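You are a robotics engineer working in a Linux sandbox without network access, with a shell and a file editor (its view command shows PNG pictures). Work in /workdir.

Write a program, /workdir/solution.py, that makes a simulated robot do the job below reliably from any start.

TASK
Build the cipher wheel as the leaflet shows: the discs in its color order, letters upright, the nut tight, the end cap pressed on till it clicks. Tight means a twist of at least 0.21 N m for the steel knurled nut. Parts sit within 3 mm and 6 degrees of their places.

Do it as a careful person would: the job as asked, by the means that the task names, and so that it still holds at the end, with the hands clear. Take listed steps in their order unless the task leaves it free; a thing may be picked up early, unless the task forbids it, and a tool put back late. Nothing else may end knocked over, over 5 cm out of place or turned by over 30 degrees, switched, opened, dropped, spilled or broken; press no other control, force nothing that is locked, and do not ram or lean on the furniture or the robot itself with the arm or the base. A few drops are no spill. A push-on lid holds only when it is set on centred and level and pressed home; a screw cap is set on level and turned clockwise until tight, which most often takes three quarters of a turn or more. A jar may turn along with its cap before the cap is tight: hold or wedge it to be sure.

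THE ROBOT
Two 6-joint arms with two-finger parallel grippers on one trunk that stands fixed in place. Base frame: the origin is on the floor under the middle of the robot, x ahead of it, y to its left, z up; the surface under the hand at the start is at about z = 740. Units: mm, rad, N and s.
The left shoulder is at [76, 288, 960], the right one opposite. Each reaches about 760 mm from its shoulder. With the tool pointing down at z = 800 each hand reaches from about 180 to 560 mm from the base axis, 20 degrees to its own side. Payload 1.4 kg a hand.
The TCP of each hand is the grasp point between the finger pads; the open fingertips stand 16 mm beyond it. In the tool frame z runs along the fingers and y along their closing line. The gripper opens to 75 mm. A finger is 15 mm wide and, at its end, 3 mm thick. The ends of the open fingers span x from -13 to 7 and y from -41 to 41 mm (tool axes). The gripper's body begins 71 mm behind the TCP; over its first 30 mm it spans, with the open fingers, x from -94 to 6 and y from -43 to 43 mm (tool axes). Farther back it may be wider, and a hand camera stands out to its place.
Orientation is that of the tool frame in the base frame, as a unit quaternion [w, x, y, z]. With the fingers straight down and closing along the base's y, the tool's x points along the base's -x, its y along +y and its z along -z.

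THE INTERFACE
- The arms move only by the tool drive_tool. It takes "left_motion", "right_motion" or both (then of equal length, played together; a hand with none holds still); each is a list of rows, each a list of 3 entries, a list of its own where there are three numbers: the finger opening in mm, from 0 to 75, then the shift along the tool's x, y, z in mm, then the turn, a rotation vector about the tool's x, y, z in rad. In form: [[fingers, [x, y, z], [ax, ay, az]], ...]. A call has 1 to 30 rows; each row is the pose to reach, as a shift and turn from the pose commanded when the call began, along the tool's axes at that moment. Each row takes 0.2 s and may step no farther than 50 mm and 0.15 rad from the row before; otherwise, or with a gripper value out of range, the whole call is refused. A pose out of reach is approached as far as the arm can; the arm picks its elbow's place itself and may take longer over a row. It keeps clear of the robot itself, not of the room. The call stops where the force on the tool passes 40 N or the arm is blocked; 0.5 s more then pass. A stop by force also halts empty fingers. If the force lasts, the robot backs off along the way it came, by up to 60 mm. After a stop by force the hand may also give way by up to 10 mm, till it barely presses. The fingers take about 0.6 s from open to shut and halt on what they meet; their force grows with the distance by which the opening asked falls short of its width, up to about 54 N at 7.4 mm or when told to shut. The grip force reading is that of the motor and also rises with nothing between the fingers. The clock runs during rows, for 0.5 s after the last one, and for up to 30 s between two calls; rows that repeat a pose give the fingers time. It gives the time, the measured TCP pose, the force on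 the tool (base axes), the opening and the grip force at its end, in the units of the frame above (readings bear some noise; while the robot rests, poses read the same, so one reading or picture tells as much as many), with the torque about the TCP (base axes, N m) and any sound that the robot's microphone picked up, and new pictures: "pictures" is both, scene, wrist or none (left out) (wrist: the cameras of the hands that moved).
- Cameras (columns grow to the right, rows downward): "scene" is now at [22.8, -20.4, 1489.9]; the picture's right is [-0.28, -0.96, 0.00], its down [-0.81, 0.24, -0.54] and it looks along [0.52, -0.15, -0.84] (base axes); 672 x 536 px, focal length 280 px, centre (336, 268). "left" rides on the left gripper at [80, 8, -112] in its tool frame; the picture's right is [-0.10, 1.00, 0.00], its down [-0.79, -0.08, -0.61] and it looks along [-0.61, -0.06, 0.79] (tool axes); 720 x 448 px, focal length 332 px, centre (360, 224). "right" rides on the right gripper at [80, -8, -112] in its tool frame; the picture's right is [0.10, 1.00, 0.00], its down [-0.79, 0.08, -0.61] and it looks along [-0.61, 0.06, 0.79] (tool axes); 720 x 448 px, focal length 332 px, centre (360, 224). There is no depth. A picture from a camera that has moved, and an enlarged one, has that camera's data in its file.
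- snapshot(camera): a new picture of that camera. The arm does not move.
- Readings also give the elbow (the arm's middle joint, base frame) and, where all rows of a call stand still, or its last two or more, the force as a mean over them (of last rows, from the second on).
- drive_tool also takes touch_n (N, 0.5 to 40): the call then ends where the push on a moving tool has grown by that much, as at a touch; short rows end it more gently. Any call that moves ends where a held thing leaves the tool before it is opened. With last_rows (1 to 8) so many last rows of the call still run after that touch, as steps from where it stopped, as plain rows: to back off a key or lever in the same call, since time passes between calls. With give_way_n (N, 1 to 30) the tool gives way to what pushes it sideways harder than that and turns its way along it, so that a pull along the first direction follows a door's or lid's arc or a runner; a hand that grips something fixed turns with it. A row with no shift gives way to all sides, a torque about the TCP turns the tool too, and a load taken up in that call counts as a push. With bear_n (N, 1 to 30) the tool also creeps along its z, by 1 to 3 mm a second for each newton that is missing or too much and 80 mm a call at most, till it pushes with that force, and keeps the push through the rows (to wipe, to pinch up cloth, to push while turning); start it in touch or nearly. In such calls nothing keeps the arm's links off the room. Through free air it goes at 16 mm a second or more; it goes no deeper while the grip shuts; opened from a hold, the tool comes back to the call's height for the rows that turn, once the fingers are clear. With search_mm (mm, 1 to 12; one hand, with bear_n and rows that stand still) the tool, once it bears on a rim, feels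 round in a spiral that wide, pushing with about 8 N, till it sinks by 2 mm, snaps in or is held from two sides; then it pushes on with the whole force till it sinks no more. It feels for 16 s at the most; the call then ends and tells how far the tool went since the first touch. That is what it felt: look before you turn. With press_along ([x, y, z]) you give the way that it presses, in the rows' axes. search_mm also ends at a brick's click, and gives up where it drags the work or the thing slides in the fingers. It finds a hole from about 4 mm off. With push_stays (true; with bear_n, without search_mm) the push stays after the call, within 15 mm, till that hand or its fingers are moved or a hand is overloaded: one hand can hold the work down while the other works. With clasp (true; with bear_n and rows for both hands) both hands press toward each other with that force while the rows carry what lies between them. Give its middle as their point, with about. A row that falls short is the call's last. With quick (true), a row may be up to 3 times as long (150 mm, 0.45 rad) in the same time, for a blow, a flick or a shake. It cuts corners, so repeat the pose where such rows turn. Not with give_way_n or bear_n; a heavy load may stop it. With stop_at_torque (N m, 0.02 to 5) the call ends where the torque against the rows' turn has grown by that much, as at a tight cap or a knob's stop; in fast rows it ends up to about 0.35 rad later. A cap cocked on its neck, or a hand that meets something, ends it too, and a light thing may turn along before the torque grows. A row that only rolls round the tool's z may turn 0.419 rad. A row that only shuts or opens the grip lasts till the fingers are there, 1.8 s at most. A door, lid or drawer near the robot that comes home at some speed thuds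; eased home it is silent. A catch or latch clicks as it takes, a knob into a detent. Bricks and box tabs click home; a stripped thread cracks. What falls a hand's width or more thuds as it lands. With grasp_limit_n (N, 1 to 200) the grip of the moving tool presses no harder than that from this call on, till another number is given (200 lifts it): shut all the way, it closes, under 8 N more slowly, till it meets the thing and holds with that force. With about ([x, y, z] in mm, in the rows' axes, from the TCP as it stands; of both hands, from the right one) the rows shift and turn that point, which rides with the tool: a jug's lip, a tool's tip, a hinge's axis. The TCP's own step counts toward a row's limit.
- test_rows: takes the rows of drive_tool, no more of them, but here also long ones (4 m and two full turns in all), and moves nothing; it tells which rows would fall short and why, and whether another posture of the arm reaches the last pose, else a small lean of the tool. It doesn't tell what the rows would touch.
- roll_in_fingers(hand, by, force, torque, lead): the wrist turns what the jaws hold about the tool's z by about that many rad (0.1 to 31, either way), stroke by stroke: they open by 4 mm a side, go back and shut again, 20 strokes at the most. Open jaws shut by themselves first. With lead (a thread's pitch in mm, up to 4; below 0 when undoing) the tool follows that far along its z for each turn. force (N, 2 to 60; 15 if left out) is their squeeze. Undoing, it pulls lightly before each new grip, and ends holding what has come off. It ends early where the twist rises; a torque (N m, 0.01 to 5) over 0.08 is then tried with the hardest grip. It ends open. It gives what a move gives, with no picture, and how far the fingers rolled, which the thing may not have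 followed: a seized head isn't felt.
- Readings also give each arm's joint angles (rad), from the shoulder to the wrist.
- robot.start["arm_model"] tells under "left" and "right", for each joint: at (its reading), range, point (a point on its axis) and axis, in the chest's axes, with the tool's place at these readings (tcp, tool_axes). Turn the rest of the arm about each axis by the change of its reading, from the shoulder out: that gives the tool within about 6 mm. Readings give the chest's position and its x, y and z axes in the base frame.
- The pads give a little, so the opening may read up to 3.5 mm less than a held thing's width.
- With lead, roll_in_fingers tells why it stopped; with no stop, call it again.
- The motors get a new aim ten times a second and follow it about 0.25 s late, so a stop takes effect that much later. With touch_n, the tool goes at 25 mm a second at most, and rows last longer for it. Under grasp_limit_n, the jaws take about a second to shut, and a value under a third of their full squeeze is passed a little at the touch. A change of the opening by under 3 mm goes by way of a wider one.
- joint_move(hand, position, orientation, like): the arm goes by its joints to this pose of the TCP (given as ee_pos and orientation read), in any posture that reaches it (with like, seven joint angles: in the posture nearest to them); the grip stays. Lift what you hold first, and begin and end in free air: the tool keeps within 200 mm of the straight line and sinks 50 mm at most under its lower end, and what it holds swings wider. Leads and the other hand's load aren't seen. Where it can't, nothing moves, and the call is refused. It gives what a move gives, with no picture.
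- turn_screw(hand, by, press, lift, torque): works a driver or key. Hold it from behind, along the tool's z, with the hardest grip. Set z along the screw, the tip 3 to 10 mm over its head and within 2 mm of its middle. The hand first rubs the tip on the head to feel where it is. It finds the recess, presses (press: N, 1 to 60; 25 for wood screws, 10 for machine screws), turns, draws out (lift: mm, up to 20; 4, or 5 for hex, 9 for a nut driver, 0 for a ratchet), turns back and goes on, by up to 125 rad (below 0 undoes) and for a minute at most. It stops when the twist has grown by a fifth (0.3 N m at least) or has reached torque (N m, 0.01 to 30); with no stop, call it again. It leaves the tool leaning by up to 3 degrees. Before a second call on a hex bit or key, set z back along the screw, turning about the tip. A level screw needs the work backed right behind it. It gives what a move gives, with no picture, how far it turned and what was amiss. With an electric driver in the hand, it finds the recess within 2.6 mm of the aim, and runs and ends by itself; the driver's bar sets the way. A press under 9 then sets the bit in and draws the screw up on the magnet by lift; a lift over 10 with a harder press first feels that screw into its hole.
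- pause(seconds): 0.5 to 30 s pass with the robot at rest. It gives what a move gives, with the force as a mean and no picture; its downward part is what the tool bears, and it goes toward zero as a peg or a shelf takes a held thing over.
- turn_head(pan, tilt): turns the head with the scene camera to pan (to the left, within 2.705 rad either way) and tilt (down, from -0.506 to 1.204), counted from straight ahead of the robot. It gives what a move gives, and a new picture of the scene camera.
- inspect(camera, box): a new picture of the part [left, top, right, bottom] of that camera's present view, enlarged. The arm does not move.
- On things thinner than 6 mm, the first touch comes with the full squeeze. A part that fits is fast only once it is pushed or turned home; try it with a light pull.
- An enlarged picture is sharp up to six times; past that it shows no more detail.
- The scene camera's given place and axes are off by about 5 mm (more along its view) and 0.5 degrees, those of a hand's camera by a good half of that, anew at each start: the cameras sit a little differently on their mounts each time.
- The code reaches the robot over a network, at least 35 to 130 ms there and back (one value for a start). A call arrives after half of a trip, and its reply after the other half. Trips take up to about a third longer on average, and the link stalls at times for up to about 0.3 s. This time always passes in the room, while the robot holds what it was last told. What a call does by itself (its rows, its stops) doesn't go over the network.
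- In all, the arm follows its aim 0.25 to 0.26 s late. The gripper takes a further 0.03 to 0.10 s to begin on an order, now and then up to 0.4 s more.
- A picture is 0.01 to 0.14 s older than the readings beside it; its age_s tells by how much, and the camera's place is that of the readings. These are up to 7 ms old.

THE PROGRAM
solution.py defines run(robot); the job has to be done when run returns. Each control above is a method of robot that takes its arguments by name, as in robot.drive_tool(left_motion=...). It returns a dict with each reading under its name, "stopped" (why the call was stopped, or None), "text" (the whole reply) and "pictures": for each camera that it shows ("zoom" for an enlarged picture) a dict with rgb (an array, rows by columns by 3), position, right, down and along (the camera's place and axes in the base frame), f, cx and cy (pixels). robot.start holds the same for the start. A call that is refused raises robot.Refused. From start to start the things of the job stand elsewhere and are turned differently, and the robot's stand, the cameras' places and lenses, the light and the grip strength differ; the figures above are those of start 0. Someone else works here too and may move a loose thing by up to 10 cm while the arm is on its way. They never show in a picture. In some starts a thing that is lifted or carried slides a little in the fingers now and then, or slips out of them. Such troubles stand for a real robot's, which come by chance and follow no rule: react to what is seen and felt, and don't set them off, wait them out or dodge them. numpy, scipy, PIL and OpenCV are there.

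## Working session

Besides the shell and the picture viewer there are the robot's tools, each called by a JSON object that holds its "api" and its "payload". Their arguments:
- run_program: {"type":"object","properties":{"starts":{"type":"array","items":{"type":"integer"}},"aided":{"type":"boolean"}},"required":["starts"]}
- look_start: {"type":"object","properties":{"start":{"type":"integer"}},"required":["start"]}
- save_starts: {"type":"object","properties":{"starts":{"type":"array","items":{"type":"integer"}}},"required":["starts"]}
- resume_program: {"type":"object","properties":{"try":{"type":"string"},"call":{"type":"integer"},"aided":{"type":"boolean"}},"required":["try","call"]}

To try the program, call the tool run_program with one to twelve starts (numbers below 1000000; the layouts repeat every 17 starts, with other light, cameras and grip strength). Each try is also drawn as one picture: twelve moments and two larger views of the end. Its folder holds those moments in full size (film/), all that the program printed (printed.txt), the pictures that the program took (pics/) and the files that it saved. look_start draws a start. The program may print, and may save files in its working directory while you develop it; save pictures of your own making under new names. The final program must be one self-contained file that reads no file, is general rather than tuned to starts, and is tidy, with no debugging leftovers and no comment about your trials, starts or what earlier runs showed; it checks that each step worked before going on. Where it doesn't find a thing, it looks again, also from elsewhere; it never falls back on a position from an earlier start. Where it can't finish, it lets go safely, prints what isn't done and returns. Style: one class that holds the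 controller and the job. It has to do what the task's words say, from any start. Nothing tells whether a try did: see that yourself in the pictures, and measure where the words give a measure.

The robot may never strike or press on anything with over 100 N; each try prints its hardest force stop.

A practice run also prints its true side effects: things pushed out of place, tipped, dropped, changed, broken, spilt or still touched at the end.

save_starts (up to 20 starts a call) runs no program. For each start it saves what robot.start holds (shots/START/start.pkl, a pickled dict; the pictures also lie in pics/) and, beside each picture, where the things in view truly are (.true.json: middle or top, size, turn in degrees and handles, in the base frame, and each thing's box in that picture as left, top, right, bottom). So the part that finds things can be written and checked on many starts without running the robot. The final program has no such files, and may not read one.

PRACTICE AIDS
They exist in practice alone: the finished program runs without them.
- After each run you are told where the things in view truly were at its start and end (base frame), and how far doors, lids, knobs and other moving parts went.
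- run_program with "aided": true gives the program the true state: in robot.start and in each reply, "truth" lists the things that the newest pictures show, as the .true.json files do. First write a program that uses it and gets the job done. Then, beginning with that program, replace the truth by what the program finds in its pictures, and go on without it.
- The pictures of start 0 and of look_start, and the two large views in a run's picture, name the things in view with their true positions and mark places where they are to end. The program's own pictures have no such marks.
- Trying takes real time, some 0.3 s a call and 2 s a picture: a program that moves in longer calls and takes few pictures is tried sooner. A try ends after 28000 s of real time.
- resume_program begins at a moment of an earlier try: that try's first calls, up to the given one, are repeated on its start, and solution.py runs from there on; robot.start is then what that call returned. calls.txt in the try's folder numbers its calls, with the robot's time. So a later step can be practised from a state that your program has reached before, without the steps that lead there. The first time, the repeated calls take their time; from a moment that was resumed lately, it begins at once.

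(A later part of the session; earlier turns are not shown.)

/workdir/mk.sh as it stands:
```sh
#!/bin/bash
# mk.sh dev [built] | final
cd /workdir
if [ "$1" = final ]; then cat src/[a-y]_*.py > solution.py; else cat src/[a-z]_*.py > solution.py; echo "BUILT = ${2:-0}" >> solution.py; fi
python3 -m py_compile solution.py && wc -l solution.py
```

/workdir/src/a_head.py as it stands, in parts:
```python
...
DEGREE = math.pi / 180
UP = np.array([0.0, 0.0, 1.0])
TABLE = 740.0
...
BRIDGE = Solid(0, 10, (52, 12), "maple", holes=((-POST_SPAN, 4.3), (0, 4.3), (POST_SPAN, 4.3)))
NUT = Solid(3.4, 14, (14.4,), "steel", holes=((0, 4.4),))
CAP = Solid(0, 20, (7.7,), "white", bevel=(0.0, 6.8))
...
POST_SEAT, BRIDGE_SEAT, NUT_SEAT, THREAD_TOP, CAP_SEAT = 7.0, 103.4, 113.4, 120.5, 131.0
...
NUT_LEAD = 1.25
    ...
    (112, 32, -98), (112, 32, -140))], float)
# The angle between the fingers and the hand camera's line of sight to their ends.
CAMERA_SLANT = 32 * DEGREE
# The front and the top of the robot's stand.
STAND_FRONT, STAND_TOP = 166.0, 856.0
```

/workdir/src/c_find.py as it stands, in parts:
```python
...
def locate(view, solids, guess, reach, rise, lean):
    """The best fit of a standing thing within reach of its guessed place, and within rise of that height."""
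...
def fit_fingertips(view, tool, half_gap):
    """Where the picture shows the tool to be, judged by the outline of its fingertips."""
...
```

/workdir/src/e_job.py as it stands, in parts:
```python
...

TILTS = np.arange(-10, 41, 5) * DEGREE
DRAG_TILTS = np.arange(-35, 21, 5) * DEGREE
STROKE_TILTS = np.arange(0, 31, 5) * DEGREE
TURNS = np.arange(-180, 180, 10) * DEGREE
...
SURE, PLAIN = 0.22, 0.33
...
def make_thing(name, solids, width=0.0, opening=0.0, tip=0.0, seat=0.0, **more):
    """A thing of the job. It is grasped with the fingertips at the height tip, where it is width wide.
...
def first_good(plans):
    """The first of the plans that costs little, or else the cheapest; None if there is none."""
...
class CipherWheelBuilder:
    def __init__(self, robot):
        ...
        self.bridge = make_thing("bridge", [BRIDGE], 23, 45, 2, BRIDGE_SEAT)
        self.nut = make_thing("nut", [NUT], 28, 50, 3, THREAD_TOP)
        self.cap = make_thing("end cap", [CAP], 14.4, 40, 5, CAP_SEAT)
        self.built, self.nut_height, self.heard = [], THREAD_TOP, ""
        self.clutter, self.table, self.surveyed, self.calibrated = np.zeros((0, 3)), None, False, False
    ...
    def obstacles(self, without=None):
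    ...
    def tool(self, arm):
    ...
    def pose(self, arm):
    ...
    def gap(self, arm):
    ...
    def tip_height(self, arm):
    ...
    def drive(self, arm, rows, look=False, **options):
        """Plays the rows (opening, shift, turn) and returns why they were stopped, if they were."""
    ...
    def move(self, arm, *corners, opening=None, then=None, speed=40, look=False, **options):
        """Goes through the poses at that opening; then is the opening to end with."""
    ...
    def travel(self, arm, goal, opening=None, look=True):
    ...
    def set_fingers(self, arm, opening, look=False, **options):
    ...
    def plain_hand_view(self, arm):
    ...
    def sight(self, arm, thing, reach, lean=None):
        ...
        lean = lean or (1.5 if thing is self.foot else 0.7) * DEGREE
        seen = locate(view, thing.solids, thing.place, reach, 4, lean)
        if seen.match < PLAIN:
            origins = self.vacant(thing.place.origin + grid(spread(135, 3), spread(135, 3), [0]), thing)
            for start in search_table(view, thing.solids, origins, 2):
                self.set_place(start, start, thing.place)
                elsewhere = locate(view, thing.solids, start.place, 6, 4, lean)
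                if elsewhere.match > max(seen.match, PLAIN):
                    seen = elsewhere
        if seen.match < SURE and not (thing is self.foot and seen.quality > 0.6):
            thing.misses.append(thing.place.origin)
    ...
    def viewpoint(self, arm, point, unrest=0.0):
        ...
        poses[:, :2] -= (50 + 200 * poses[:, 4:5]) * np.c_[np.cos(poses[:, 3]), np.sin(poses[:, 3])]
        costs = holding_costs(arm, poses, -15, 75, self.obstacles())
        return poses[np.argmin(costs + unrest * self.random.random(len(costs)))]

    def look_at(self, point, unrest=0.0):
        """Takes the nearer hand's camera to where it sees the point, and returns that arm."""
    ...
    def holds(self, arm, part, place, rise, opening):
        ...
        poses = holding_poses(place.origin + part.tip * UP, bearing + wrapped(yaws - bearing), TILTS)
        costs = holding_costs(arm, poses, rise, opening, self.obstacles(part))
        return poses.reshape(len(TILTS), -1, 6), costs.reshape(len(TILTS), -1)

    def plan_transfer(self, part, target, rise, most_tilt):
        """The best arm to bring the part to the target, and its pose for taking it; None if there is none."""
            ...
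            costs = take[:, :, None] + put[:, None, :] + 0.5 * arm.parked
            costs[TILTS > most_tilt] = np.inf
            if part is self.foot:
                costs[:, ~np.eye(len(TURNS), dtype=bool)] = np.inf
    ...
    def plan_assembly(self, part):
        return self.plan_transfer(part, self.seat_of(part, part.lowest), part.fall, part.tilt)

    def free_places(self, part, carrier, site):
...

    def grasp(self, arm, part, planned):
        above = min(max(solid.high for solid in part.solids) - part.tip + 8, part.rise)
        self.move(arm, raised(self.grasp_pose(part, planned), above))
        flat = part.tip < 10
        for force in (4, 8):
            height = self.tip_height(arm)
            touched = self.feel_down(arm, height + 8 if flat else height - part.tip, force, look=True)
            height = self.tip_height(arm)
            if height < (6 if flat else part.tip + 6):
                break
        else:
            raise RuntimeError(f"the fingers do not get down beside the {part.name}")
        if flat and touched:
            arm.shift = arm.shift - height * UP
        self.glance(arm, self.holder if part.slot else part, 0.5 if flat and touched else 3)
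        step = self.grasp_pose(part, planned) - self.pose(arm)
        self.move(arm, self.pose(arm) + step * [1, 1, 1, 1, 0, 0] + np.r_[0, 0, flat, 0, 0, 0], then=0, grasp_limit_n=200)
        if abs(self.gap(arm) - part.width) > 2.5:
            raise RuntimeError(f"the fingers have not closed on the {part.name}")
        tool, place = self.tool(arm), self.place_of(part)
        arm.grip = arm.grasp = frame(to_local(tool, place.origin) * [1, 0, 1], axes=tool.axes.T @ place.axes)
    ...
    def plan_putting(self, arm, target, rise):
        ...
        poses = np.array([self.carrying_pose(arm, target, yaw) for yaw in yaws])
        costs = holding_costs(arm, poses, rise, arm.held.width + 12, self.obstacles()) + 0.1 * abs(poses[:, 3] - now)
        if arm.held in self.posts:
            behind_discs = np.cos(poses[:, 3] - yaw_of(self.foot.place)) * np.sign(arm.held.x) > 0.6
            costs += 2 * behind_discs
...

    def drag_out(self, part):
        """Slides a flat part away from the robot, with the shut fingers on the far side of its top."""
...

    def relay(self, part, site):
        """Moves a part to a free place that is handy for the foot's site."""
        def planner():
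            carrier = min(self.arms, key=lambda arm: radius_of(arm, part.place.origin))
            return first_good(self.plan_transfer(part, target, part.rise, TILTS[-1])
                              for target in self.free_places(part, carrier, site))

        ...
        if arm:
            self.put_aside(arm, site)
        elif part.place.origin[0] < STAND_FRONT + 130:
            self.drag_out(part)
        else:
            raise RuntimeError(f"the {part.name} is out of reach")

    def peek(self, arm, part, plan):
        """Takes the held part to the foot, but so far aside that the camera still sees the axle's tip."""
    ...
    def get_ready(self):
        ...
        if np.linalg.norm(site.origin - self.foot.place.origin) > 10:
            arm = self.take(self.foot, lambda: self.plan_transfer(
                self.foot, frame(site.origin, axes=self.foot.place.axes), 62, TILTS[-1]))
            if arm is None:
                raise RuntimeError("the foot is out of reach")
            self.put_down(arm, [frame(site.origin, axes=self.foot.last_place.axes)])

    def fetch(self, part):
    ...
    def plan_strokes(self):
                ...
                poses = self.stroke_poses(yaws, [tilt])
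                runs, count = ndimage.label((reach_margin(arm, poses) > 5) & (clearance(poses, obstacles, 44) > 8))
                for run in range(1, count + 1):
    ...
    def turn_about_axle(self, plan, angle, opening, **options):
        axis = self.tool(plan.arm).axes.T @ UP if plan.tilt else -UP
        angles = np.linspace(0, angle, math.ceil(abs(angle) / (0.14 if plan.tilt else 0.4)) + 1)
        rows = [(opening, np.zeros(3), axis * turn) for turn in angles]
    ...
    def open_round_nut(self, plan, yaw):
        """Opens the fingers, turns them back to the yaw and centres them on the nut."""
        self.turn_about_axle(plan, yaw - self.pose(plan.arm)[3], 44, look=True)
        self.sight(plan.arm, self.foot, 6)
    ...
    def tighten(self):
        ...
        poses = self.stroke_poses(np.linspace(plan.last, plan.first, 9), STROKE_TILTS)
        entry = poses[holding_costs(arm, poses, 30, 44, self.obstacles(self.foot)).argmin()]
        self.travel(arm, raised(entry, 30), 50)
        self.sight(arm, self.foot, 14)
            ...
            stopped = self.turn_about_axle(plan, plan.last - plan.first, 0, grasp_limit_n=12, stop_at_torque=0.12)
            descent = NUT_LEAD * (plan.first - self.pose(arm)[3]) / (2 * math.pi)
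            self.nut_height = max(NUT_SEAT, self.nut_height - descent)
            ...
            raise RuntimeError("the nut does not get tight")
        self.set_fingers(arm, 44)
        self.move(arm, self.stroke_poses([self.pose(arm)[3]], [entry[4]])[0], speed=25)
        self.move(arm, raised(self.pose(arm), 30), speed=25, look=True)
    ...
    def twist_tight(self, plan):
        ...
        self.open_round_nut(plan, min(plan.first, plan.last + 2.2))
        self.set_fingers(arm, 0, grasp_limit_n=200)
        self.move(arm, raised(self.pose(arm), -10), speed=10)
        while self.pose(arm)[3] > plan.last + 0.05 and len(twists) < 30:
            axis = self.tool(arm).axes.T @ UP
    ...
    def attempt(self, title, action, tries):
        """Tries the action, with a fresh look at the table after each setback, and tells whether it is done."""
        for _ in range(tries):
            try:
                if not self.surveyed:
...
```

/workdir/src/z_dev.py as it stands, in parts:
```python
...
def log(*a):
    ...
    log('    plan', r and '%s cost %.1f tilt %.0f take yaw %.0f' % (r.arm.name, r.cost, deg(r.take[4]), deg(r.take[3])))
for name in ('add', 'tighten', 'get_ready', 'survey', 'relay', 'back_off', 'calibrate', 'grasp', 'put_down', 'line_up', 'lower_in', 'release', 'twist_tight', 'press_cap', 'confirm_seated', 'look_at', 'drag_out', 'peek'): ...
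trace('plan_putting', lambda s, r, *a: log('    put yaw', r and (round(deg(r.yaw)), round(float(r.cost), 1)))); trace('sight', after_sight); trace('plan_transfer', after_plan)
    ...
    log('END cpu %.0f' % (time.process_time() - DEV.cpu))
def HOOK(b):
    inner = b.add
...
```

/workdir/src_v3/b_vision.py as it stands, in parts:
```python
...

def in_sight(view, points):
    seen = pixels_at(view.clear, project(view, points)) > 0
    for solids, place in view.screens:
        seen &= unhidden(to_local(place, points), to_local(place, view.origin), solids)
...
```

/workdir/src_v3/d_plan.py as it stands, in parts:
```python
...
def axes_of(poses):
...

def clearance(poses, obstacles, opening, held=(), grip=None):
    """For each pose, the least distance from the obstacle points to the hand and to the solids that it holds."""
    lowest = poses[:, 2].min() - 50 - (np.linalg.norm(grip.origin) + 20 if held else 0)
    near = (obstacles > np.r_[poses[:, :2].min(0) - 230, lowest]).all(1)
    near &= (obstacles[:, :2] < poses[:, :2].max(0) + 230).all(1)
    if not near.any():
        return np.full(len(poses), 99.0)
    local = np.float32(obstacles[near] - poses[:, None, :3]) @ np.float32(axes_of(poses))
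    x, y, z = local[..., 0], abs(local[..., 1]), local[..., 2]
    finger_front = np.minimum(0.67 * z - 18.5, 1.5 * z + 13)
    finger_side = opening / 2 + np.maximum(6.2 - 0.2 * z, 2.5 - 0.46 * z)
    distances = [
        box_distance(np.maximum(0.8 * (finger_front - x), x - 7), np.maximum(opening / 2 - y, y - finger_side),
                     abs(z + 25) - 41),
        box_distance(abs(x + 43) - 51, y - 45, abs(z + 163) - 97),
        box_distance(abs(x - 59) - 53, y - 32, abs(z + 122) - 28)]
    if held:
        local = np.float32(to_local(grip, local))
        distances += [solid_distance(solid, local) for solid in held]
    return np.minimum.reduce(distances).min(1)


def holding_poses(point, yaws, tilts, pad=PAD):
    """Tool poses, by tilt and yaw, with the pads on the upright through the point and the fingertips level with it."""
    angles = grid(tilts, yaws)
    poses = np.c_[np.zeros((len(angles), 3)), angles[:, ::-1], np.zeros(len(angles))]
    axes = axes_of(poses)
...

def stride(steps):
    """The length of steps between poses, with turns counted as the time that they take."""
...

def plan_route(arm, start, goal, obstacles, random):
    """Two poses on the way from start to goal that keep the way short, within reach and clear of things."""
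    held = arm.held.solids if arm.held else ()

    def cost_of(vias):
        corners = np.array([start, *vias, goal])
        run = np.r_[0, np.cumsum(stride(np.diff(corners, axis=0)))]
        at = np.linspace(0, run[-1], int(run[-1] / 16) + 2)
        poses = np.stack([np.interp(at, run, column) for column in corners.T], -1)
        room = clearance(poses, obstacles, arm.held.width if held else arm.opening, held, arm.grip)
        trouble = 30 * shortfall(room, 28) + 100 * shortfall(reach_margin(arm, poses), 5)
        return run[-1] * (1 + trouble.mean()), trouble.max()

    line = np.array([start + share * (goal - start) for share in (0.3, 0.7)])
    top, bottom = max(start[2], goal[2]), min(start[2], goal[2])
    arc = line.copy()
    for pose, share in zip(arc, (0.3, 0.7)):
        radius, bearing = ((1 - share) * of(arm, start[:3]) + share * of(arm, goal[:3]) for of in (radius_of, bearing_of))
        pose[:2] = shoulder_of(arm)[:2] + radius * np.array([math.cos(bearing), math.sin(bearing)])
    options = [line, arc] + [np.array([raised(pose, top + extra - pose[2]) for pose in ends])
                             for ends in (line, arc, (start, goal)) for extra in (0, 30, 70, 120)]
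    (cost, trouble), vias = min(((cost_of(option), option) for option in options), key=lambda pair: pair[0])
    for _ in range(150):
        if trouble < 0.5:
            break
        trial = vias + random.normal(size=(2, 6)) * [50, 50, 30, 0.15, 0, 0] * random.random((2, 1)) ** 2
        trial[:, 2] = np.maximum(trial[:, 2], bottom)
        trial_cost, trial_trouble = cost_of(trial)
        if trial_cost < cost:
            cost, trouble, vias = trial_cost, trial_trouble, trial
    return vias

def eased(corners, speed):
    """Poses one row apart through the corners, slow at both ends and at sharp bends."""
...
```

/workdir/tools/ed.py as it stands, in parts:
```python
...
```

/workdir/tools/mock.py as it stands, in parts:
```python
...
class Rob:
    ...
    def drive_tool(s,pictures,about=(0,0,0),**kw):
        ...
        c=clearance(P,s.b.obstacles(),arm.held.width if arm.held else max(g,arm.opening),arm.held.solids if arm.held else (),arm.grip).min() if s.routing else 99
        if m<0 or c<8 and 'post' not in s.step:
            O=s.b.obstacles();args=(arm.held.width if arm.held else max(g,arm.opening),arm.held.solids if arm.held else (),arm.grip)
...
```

View /workdir/view/p1.png

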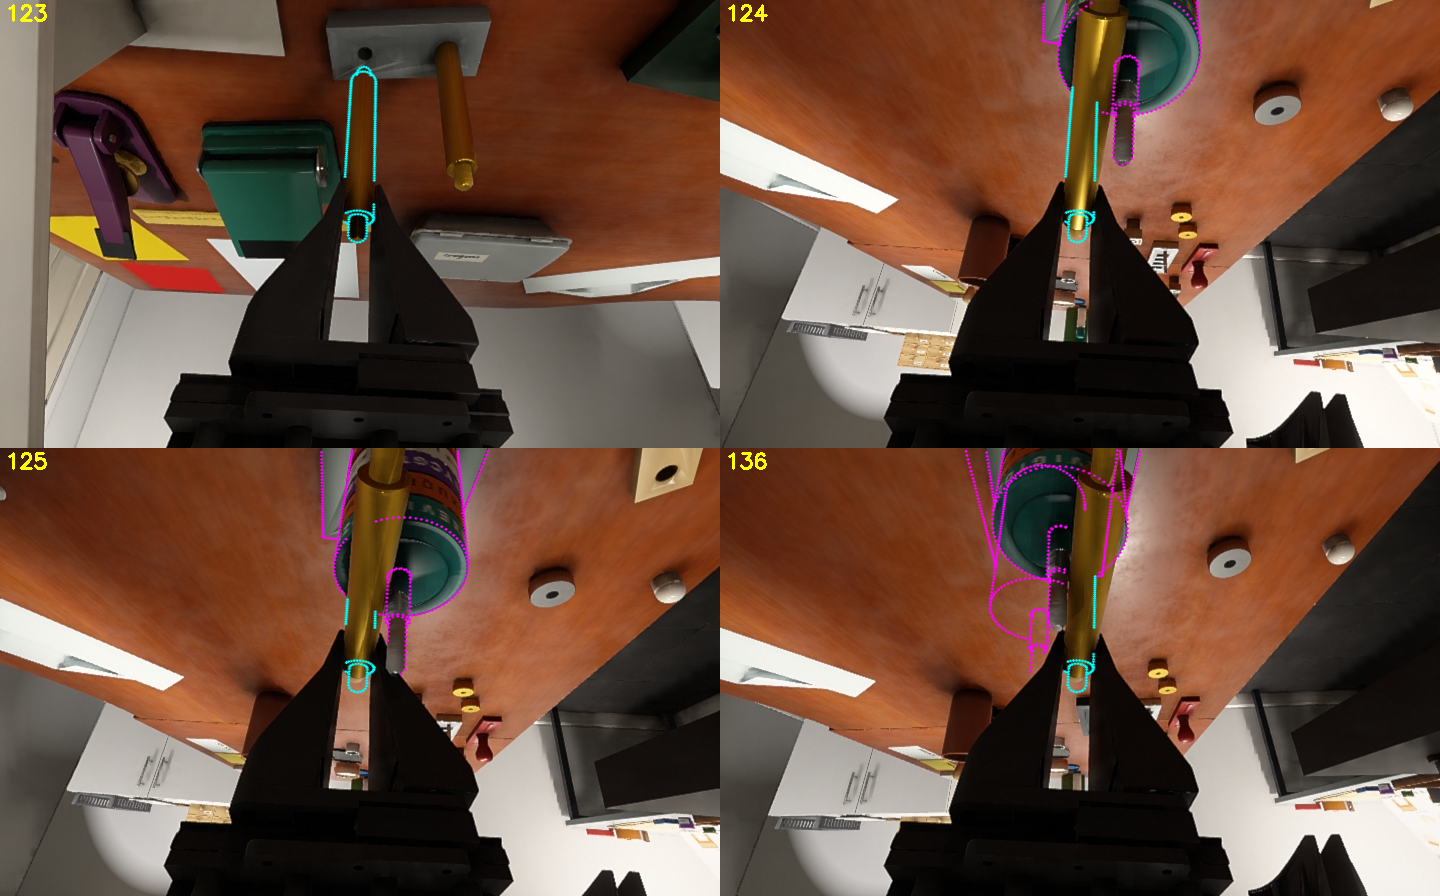

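```bash
cd /workdir && cp -r src src_v4 && cat > /tmp/e1.py <<'EOF'
exec(open('/workdir/tools/ed.py').read())
sub(A,'''# The angle between the fingers and the hand camera's line of sight to their ends.
CAMERA_SLANT = 32 * DEGREE''','''# The hand camera's place, and the angle between the fingers and its line of sight to their ends.
CAMERA, CAMERA_SLANT = np.array([80.0, 0.0, -112.0]), 32 * DEGREE''')
sub(B,'''def in_sight(view, points):
    seen = pixels_at(view.clear, project(view, points)) > 0
''','''def past_stand(eyes, points):
    """How far in front of the robot's stand the lines of sight pass."""
    share = np.clip((STAND_TOP - points[..., 2]) / np.maximum(eyes[..., 2] - points[..., 2], 1), 0, 1)
    return points[..., 0] + share * (eyes[..., 0] - points[..., 0]) - STAND_FRONT


def in_sight(view, points):
    seen = (pixels_at(view.clear, project(view, points)) > 0) & (past_stand(view.origin, points) > 3)
''')
between(D,'def clearance(','def holding_poses(','''def clearance(poses, obstacles, opening, held=(), grip=None):
    """For each pose, the least distance from the obstacle points to the hand and to the solids that it holds."""
    load = np.linalg.norm(grip.origin) + math.hypot(*held[0].size) if held else 0
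    near = (obstacles > np.r_[poses[:, :2].min(0) - 230, poses[:, 2].min() - max(80, load + 30)]).all(1)
    near &= (obstacles[:, :2] < poses[:, :2].max(0) + 230).all(1)
    axes = np.float32(axes_of(poses))
    local = np.float32(obstacles[near]) @ axes - np.float32(poses[:, None, :3]) @ axes
    x, y, z = local[..., 0], abs(local[..., 1]), local[..., 2]
    close = np.nonzero((abs(x) < 140) & (y < max(95, load)) & (z < max(45, load + 30)))
    x, y, z = x[close], y[close], z[close]
    finger_front = np.minimum(0.67 * z - 18.5, 1.5 * z + 13)
    finger_side = opening / 2 + np.maximum(6.2 - 0.2 * z, 2.5 - 0.46 * z)
    distances = [
        box_distance(np.maximum(0.8 * (finger_front - x), x - 7), np.maximum(opening / 2 - y, y - finger_side),
                     abs(z + 25) - 41),
        box_distance(abs(x + 43) - 51, y - 45, abs(z + 163) - 97),
        box_distance(abs(x - 59) - 53, y - 32, abs(z + 122) - 28)]
    if held:
        local = np.float32(to_local(grip, local[close]))
        distances += [solid_distance(solid, local) for solid in held]
    room = np.full(len(poses), 99, np.float32)
    np.minimum.at(room, close[0], np.minimum.reduce(distances))
    return room


''')
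sub(D,'''def stride(steps):''','''def viewing_costs(poses, point):
    """What speaks against looking at the point from each pose: the robot's stand may be in the way."""
    margin = past_stand(poses[:, :3] + axes_of(poses) @ CAMERA, point)
    return np.where(margin > 4, 10 * shortfall(margin, 22), np.inf)


def stride(steps):''')
between(D,'def plan_route(','def eased(','''def plan_route(arm, start, goal, obstacles, random):
    """Up to two poses on the way from start to goal that keep the way short, within reach and clear of things."""
    held = arm.held.solids if arm.held else ()

    def cost_of(first, last):
        length = stride(last - first)
        poses = np.linspace(first, last, int(length / 14) + 2)
        room = clearance(poses, obstacles, arm.held.width if held else arm.opening, held, arm.grip)
        trouble = 30 * shortfall(room, 28) + 200 * shortfall(room, 6) + 100 * shortfall(reach_margin(arm, poses), 5)
        return length * (1 + trouble.mean())

    direct = cost_of(start, goal)
    if direct < 1.1 * stride(goal - start) + 10:
        return []
    shares = np.r_[np.repeat([0, 0.3, 0.7, 1], 4), random.random(100)][:, None]
    vias = start + shares * (goal - start)
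    vias[:, 2] = max(start[2], goal[2]) + np.r_[np.tile([0, 30, 70, 120], 4), 170 * random.random(100) ** 2 - 40]
    vias[:, 2] = np.maximum(vias[:, 2], min(start[2], goal[2]))
    vias[16:, [0, 1, 3]] += random.normal(size=(100, 3)) * [60, 60, 0.15]
    vias = vias[reach_margin(arm, vias) > 0]
    outward = np.array([cost_of(start, via) for via in vias])
    inward = np.array([cost_of(via, goal) for via in vias])
    routes = [(direct, [])] + [(cost + 10, [via]) for cost, via in zip(outward + inward, vias)]
    for i in np.argsort(outward + stride(goal - vias))[:9]:
        for k in np.argsort(inward + stride(vias - start))[:9]:
            routes.append((outward[i] + cost_of(vias[i], vias[k]) + inward[k] + 20, [vias[i], vias[k]]))
    return min(routes, key=lambda route: route[0])[1]


''')
sub(E,'''TILTS = np.arange(-10, 41, 5) * DEGREE
DRAG_TILTS = np.arange(-35, 21, 5) * DEGREE
''','''TILTS = np.arange(-30, 41, 5) * DEGREE
''')
between(E,'    def drag_out(self, part):','    def relay(self, part, site):','')
sub(E,'''        if arm:
            self.put_aside(arm, site)
        elif part.place.origin[0] < STAND_FRONT + 130:
            self.drag_out(part)
        else:
            raise RuntimeError(f"the {part.name} is out of reach")
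''','''        if arm is None:
            raise RuntimeError(f"the {part.name} is out of reach")
        self.put_aside(arm, site)
''')
sub(E,'''        costs = holding_costs(arm, poses, rise, opening, self.obstacles(part))
        return poses.reshape(len(TILTS), -1, 6), costs.reshape(len(TILTS), -1)

    def plan_transfer(self, part, target, rise, most_tilt):''','''        costs = holding_costs(arm, poses, rise, opening, self.obstacles(part)) + self.unrest(len(poses))
        costs += viewing_costs(raised(poses, rise), place.origin + part.solids[0].high * UP)
        return poses.reshape(len(TILTS), -1, 6), costs.reshape(len(TILTS), -1)

    def unrest(self, count):
        """Random costs, so that a step is tried in another way after each setback."""
        return 1.5 * self.setbacks * (self.random.random(count) + self.random.random())

    def plan_transfer(self, part, target, rise, tilts=(-1, 1)):''')
sub(E,'''            costs[TILTS > most_tilt] = np.inf
''','''            costs[(TILTS < tilts[0]) | (TILTS > tilts[1])] = np.inf
''')
sub(E,'part.fall, part.tilt)','part.fall, (-11 * DEGREE, part.tilt))')
sub(E,'''            return first_good(self.plan_transfer(part, target, part.rise, TILTS[-1])
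                              for target in self.free_places(part, carrier, site))''','''            return first_good(self.plan_transfer(part, target, part.rise) for target in self.free_places(part, carrier, site))''')
sub(E,'''            arm = self.take(self.foot, lambda: self.plan_transfer(
                self.foot, frame(site.origin, axes=self.foot.place.axes), 62, TILTS[-1]))''','''            arm = self.take(self.foot, lambda: self.plan_transfer(self.foot, frame(site.origin, axes=self.foot.place.axes), 62))''')
sub(E,'''        costs = holding_costs(arm, poses, rise, arm.held.width + 12, self.obstacles()) + 0.1 * abs(poses[:, 3] - now)
''','''        costs = holding_costs(arm, poses, rise, arm.held.width + 12, self.obstacles()) + 0.1 * abs(poses[:, 3] - now)
        costs += np.minimum(viewing_costs(raised(poses, rise), target.origin), 20) + self.unrest(len(poses))
''')
sub(E,'''        costs = holding_costs(arm, poses, -15, 75, self.obstacles())
        return poses[np.argmin(costs + unrest * self.random.random(len(costs)))]''','''        costs = holding_costs(arm, poses, -15, 75, self.obstacles()) + np.minimum(viewing_costs(poses, point), 20)
        return poses[np.argmin(costs + unrest * self.random.random(len(costs)))]''')
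sub(E,'''self.built, self.nut_height, self.heard = [], THREAD_TOP, ""''','''self.built, self.nut_height, self.heard, self.setbacks = [], THREAD_TOP, "", 0''')
sub(E,'        for _ in range(tries):\n','        for self.setbacks in range(tries):\n')
# sight
sub(E,'''        seen = locate(view, thing.solids, thing.place, reach, 4, lean)
        if seen.match < PLAIN:
''','''        rise = max(4, min(10, 0.4 * thing.solids[0].size[0])) if reach > 10 else 4
        seen = locate(view, thing.solids, thing.place, reach, rise, lean)
        outlined = thing is self.foot and seen.quality > 0.6
        if seen.match < PLAIN and not outlined:
''')
sub(E,'locate(view, thing.solids, start.place, 6, 4, lean)','locate(view, thing.solids, start.place, 6, rise, lean)')
sub(E,'if seen.match < SURE and not (thing is self.foot and seen.quality > 0.6):','if seen.match < SURE and not outlined:')
# grasp
sub(E,'''        flat = part.tip < 10
        for force in (4, 8):
            height = self.tip_height(arm)
            touched = self.feel_down(arm, height + 8 if flat else height - part.tip, force, look=True)
            height = self.tip_height(arm)
            if height < (6 if flat else part.tip + 6):
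                break
        else:
            raise RuntimeError(f"the fingers do not get down beside the {part.name}")
        if flat and touched:
            arm.shift = arm.shift - height * UP
        self.glance(arm, self.holder if part.slot else part, 0.5 if flat and touched else 3)
''','''        flat, standing = part.tip < 10, self.holder if part.slot else part
        level = 0 if flat else part.tip
        for force in (4, 8):
            touched = self.feel_down(arm, self.tip_height(arm) - level + 8 * flat, force, look=True)
            if self.tip_height(arm) > level + 6:
                self.glance(arm, standing, 10)
            if self.tip_height(arm) < level + 6:
                break
        else:
            raise RuntimeError(f"the fingers do not get down beside the {part.name}")
        if flat and touched:
            arm.shift = arm.shift - self.tip_height(arm) * UP
        self.glance(arm, standing, 0.5 if flat and touched else 3)
''')
# tighten
sub(E,'''(clearance(poses, obstacles, 44) > 8))''','''(clearance(poses, obstacles, self.nut.opening) > 8))''')
sub(E,'make_thing("nut", [NUT], 28, 50, 3, THREAD_TOP)','make_thing("nut", [NUT], 28, 52, 3, THREAD_TOP)')
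sub(E,'(0.14 if plan.tilt else 0.4))','(0.14 if plan.tilt else 0.26))')
sub(E,'''self.pose(plan.arm)[3], 44, look=True)''','''self.pose(plan.arm)[3], self.nut.opening, look=True)''')
sub(E,'holding_costs(arm, poses, 30, 44, self.obstacles(self.foot))','holding_costs(arm, poses, 30, self.nut.opening, self.obstacles(self.foot))')
sub(E,'self.travel(arm, raised(entry, 30), 50)','self.travel(arm, raised(entry, 30), self.nut.opening)')
sub(E,'        self.set_fingers(arm, 44)\n','        self.set_fingers(arm, self.nut.opening)\n')
sub(E,'''            descent = NUT_LEAD''','''            self.check_grip(arm, self.nut)
            descent = NUT_LEAD''')
sub(E,'''        self.set_fingers(arm, 0, grasp_limit_n=200)
''','''        self.set_fingers(arm, 0, grasp_limit_n=200)
        self.check_grip(arm, self.nut)
''')
sub(E,'''        if abs(self.gap(arm) - part.width) > 2.5:
            raise RuntimeError(f"the fingers have not closed on the {part.name}")
''','''        self.check_grip(arm, part)
''')
sub(E,'''    def grasp(self, arm, part, planned):''','''    def check_grip(self, arm, part):
        if abs(self.gap(arm) - part.width) > 2.5:
            raise RuntimeError(f"the fingers have not closed on the {part.name}")

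    def grasp(self, arm, part, planned):''')
sub(Z,", 'drag_out'","")
s=open(Z).read(); open(Z,'w').write(s[:s.index('def HOOK(b):')]+'def HOOK(b): pass\n')
EOF
python3 /tmp/e1.py && ./mk.sh dev && sed -i "s/if m<0 or c<8 and 'post' not in s.step:/if m<0 or c<(8 if 'post' not in s.step else 3):/" tools/mock.py && (python3 tools/mock.py 0 1 2 3 4 5 6 7 8 > /tmp/m1.txt 2>&1 & python3 tools/mock.py 9 10 11 12 13 14 15 16 > /tmp/m2.txt 2>&1; wait; cat /tmp/m1.txt /tmp/m2.txt | cut -c1-420)
```

```text
1636 solution.py
The cipher wheel is built.
0 sim 392 calls 204 pics 96 cpu 30 site [ 563. -113.]->[420. -30.] red:R0/1 foo:R20/3 blu:R10/1 yel:L20/2 red:R10/1 whi:R10/1 pur:L20/4 ora:R10/3 tea:L15/4 fir:R5/2 sec:R5/2 bri:R0/3 nut:R-10/7 turn r0 200 end:R10/2 []
The cipher wheel is built.
1 sim 346 calls 181 pics 88 cpu 27 site [358. 106.]->[358. 106.] blu:L5/1 yel:L5/0 red:L-5/2 whi:L0/1 pur:L5/2 ora:L5/2 tea:L5/2 fir:L20/3 sec:L0/2 bri:L-5/5 nut:L0/1 turn l0 200 end:L0/2 []
The cipher wheel is built.
2 sim 423 calls 254 pics 112 cpu 38 site [548. -35.]->[420. -20.] whi:R20/3 foo:R25/3 blu:R10/0 yel:L15/2 red:L15/1 whi:R20/3 pur:L25/6 ora:R10/3 tea:L15/4 fir:R25/6 sec:R30/5 bri:R25/6 nut:L15/2 turn r0 70 end:L15/3 []
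The cipher wheel is built.
3 sim 398 calls 252 pics 116 cpu 33 site [553.  46.]->[490. 150.] tea:L0/1 foo:L25/3 blu:L20/2 yel:L10/1 red:L15/2 whi:R15/2 whi:L10/1 pur:L10/2 ora:L20/9 tea:L10/3 fir:L15/3 sec:L10/2 bri:L10/3 nut:L15/1 turn l0 70 end:L10/1 ['orange disc m19 c7 row 0/15 at [427. -95. 804. -40.  20.   0.] obs [438. -32. 853.]']
The cipher wheel is built.
4 sim 328 calls 178 pics 88 cpu 23 site [403. 101.]->[403. 101.] blu:L0/2 yel:L5/0 red:L5/0 whi:L10/1 pur:L0/2 ora:L5/2 tea:L-5/4 fir:L25/6 sec:L20/3 bri:L-5/9 nut:L0/0 turn l0 200 end:L0/1 []
The cipher wheel is built.
5 sim 343 calls 182 pics 88 cpu 29 site [388.  23.]->[388.  23.] blu:R0/2 yel:L5/1 red:L5/0 whi:L15/1 pur:L5/2 ora:L5/2 tea:L5/2 fir:R15/3 sec:R10/2 bri:R10/3 nut:L5/1 turn l0 200 end:L5/1 []
The cipher wheel is built.
6 sim 423 calls 194 pics 92 cpu 31 site [520.  -5.]->[450.  10.] foo:R25/4 blu:R20/2 yel:L15/2 red:L15/1 whi:L20/2 pur:L15/3 ora:R20/5 tea:L15/4 fir:R20/7 sec:R0/3 bri:L15/8 nut:L-10/8 turn l10 200 end:L15/2 []
The cipher wheel is built.
7 sim 421 calls 248 pics 111 cpu 29 site [472.   4.]->[410.  10.] bri:L0/1 foo:L15/1 blu:R10/1 yel:L10/1 red:L10/1 whi:R10/1 pur:R25/6 ora:R10/3 tea:L10/3 fir:R20/5 sec:R25/4 bri:L10/4 nut:L20/2 turn l0 75 end:L10/1 []
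The cipher wheel is built.
8 sim 463 calls 214 pics 100 cpu 34 site [567. -45.]->[430. -30.] bri:R10/1 foo:R30/4 blu:R20/2 yel:L20/2 red:R5/2 whi:R-10/58 pur:L30/6 pur:R10/2 ora:R5/59 tea:R20/4 fir:R25/5 sec:R30/6 bri:R5/3 nut:L20/2 turn r5 200 end:L20/3 ['white disc m14 c-15 row 15/17 at [ 412. -260.  804.   65.  -10.    0.] obs [ 424. -242.  884.]', 'white disc m2 c-5 row 0/17 at [ 406. -244.  795.   67.  -10.    0.] obs [ 429. -254.  896.]'
The cipher wheel is built.
9 sim 392 calls 234 pics 107 cpu 27 site [477.   2.]->[410.  10.] foo:L15/2 blu:L15/2 yel:L10/1 red:L10/1 whi:R20/3 pur:L10/3 ora:L10/3 tea:L10/3 fir:R15/3 sec:R10/2 bri:L10/4 nut:L10/1 turn l0 75 end:L10/1 []
The cipher wheel is built.
10 sim 440 calls 204 pics 96 cpu 30 site [485.  -5.]->[420. -10.] bri:L0/2 foo:L20/2 blu:L15/1 yel:L15/1 red:L15/1 whi:R20/4 pur:L15/3 ora:R10/3 tea:L15/4 fir:R10/3 sec:R15/2 bri:L15/5 nut:L20/3 turn l10 200 end:L15/2 []
The cipher wheel is built.
11 sim 351 calls 181 pics 88 cpu 30 site [391. -45.]->[391. -45.] blu:R5/1 yel:R10/1 red:R10/1 whi:R5/1 pur:L15/3 ora:R0/3 tea:L15/4 fir:R0/1 sec:R10/2 bri:R0/3 nut:R-5/2 turn r0 200 end:R0/3 []
The cipher wheel is built.
12 sim 393 calls 235 pics 107 cpu 31 site [414.  14.]->[414.  14.] blu:L10/1 yel:L10/1 red:L-10/8 whi:L-25/32 whi:L10/1 pur:L10/2 ora:L10/3 tea:L10/3 fir:R15/3 sec:R0/2 bri:L10/4 nut:L-5/4 turn l0 75 end:L-5/3 []
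The cipher wheel is built.
13 sim 396 calls 204 pics 96 cpu 33 site [567.  57.]->[360. -70.] ora:R0/1 foo:L25/5 blu:R5/1 yel:L15/2 red:L15/1 whi:L25/4 pur:L15/3 ora:R5/3 tea:L15/4 fir:R20/5 sec:R30/5 bri:L15/5 nut:L15/1 turn r0 200 end:R0/2 []
The cipher wheel is built.
14 sim 397 calls 206 pics 96 cpu 37 site [615. -14.]->[430. -50.] bri:L0/1 foo:R40/9 blu:R10/1 yel:L20/3 red:L20/2 whi:R15/2 pur:L20/4 ora:R10/3 tea:L25/6 fir:R20/4 sec:R20/4 bri:L20/6 nut:L20/3 turn r0 200 end:R25/5 []
The cipher wheel is built.
15 sim 405 calls 185 pics 88 cpu 30 site [437. -24.]->[437. -24.] blu:R10/2 yel:L20/2 red:R10/1 whi:R15/1 pur:R20/4 ora:R10/3 tea:L20/4 fir:R5/2 sec:R0/1 bri:R-5/5 nut:R10/1 turn r5 199 end:L20/3 []
The cipher wheel is built.
16 sim 410 calls 194 pics 90 cpu 28 site [458.   3.]->[458.   3.] blu:R20/3 yel:L20/2 red:L20/2 whi:R20/3 pur:L20/4 ora:L20/4 tea:L20/4 fir:R25/5 sec:R10/2 bri:L-5/5 nut:L20/2 turn l15 160 end:L20/3 []
```

```bash
cd /workdir && for d in runs/018_* runs/021_* runs/022_*; do s=${d##*start}; echo -n "$s(L$((s%17))): "; grep -h "    plan " $d/log.txt | awk '{ if ($6+0>7) printf "%s ", $6}'; echo; done; grep -A22 "^== 8" view/layouts.txt | cut -c1-110
```

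```text
36(L2): 11.7 7.3 13.6 10.6 10.4 21.1 
37(L3): 8.5 
38(L4): 7.7 
40(L6): 
42(L8): 7.3 
43(L9): 8.7 7.3 7.3 15.5 
44(L10): 21.2 
52(L1): 
36(L2): 7.1 7.8 10.0 37.2 
40(L6): 9.4 18.5 9.5 
43(L9): 8.7 
45(L11): 
46(L12): 7.4 8.6 7.4 7.4 
47(L13): 17.8 
48(L14): 8.6 8.6 8.5 8.5 
52(L1): 7.8 
39(L5): 
41(L7): 
46(L12): 31.9 39.3 32.8 32.3 
48(L14): 8.5 
49(L15): 
50(L16): 
51(L0): 7.2 
54(L3): 7.3 8.4 
== 8 [286.5, 425.5, 961.4] [308.6, -246.3, 962.6] [-0.037, 0.853] [-0.2, -0.0, 960.1]
    blue cipher disc [373.0, -86.0, 746.0] [48.0, 48.0, 12.0] 165.0 0 [740.0, 752.0] 
    brass post [590.0, -209.0, 799.0] [14.0, 14.0, 106.0] 71.0 0 [745.0, 852.0] 
    brass post [606.0, -164.0, 799.0] [14.0, 14.0, 106.0] 71.0 0 [745.0, 852.0] 
    green iron foot [567.0, -45.0, 810.0] [120.0, 80.0, 141.0] -52.0 0 [740.0, 881.0] 
    letter block [425.0, 550.0, 756.0] [20.0, 24.0, 31.0] -90.0 0 [740.0, 771.0] 
    letter frame [474.0, 420.0, 765.0] [130.0, 38.0, 50.0] -90.0 0 [740.0, 790.0] 
    maple bridge [453.0, -83.0, 745.0] [104.0, 24.0, 10.0] -101.0 0 [740.0, 750.0] 
    orange cipher disc [493.0, -217.0, 746.0] [48.0, 48.0, 12.0] 103.0 0 [740.0, 752.0] 
    purple cipher disc [612.0, 75.0, 746.0] [48.0, 48.0, 12.0] 151.0 0 [740.0, 752.0] 
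    red cipher disc [410.0, -182.0, 746.0] [48.0, 48.0, 12.0] 79.0 0 [740.0, 752.0] 
    red stamp handle [410.0, 420.0, 768.0] [130.0, 28.0, 57.0] -90.0 0 [740.0, 797.0] 
    steel knurled nut [518.0, 60.0, 747.0] [30.0, 30.0, 14.0] -94.0 0 [740.0, 754.0] 
    teal cipher disc [423.0, 87.0, 746.0] [48.0, 48.0, 12.0] -13.0 0 [740.0, 752.0] 
    white cipher disc [412.0, -260.0, 746.0] [48.0, 48.0, 12.0] -95.0 0 [740.0, 752.0] 
    white end cap [441.0, 145.0, 750.0] [16.0, 16.0, 20.0] -76.0 0 [740.0, 760.0] 
    yellow cipher disc [587.0, 189.0, 746.0] [48.0, 48.0, 12.0] 124.0 0 [740.0, 752.0] 
== 9 [329.3, 219.0, 962.9] [313.6, -114.2, 963.1] [0.15, 1.086] [0.2, -0.0, 959.9]
    blue cipher disc [272.0, -180.0, 746.0] [48.0, 48.0, 12.0] -93.0 0 [740.0, 752.0] 
    brass post [419.0, -166.0, 799.0] [14.0, 14.0, 106.0] 80.0 0 [745.0, 852.0] 
    brass post [427.0, -119.0, 799.0] [14.0, 14.0, 106.0] 80.0 0 [745.0, 852.0] 
    brass thumb nut [355.0, 398.0, 747.0] [25.0, 25.0, 14.0] 90.0 0 [740.0, 754.0] 
    brass thumb nut [375.0, 344.0, 747.0] [25.0, 25.0, 14.0] 90.0 0 [740.0, 754.0] 
```

```bash
cd /workdir && python3 - <<'EOF'
exec(open('/workdir/tools/ed.py').read())
s=open(Z).read()
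open(Z,'w').write(s[:s.index('def HOOK(b)')]+'''def truth_of(key): return [(t['centre'], t['tilt'], t['yaw']) for t in DEV.truth if key in t['name']]
def experiment(b):
    b.attempt('ready', b.get_ready, 3)
    post = b.posts[0]
    arm = b.fetch(post)
    spot = next(b.free_places(SimpleNamespace(solids=[BRIDGE], slot=None, place=None, last_place=frame([400, -120, TABLE])), arm, b.foot.place)).origin
    t0, yaw = b.pose(arm)[4], bearing_of(arm, spot)
    b.travel(arm, np.r_[spot + 160 * UP, yaw, t0, 0])
    b.move(arm, np.r_[spot + 160 * UP, yaw, t0 + 55 * DEGREE, 0], look=True)
    log('EXP start', deg(t0), truth_of('brass post'))
    try:
        for f in (12, 8, 6, 4, 3, 2, 1.5, 1):
            b.drive(arm, [(0, np.zeros(3), np.zeros(3))] * 6, True, grasp_limit_n=f)
            log('EXP', f, b.state[arm.name + '_finger_force'], b.gap(arm), truth_of('brass post'))
            fit_fingertips(*b.plain_hand_view(arm), b.gap(arm) / 2)
        b.set_fingers(arm, 0, grasp_limit_n=200)
        b.move(arm, np.r_[spot + 130 * UP, yaw, 30 * DEGREE, 0], look=True)
        fit_fingertips(*b.plain_hand_view(arm), b.gap(arm) / 2)
        arm.held = None
        b.set_fingers(arm, 40)
    except RuntimeError as e: log('EXP', e)
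    for part in (b.cap, b.nut, b.discs[1], b.discs[2], b.bridge):
        try:
            arm = b.fetch(part)
            place = part.last_place.origin
            b.travel(arm, np.r_[(place + b.foot.place.origin) / 2 + 190 * UP + [0, 40 * arm.side, 0], b.pose(arm)[3:]])
            arm.held = None
            b.set_fingers(arm, 50, look=True)
            log('EXP drop', part.name, b.tool(arm).origin)
        except RuntimeError as e: log('EXP', e)
    b.survey()
    for key in ('brass post', 'end cap', 'knurled', 'yellow cipher', 'red cipher', 'bridge'): log('EXP lies', key, truth_of(key))
    for key in ('brass post', 'end cap'):
        for centre, tilt, _ in truth_of(key):
            if tilt > 45:
                for unrest in (0, 4):
                    try:
                        arm = b.look_at(np.r_[centre[:2], TABLE], unrest)
                        locate(b.hand_view(arm), [CAP], frame(np.r_[centre[:2], TABLE]), 8, 4, 0.01)
                    except RuntimeError as e: log('EXP', e)
def HOOK(b):
    if int(os.getcwd().split('start')[-1].split('/')[0]) >= 2000: b.build = lambda: experiment(b)
''')
EOF
./mk.sh dev; grep -l . runs/022_start46/* 2>/dev/null | head; python3 -c "
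for s in (2007,2010,2011,2004,63,67,59,55,56,57,70,65): print(s,s%17,end='; ')"
```

```text
1677 solution.py
runs/022_start46/calls.txt
runs/022_start46/film.png
runs/022_start46/log.pkl
runs/022_start46/log.txt
runs/022_start46/printed.txt
runs/022_start46/solution.py
runs/022_start46/views.pkl
2007 1; 2010 4; 2011 5; 2004 15; 63 12; 67 16; 59 8; 55 4; 56 5; 57 6; 70 2; 65 14; 
```

```bash
cd /workdir && python3 - <<'EOF'
exec(open('/workdir/tools/ed.py').read())
sub(Z,'''    if int(os.getcwd().split('start')[-1].split('/')[0]) >= 2000: b.build = lambda: experiment(b)''','''    log('cwd', os.getcwd())
    b.build = lambda: experiment(b)''')
EOF
./mk.sh dev
```

```text
1678 solution.py
```

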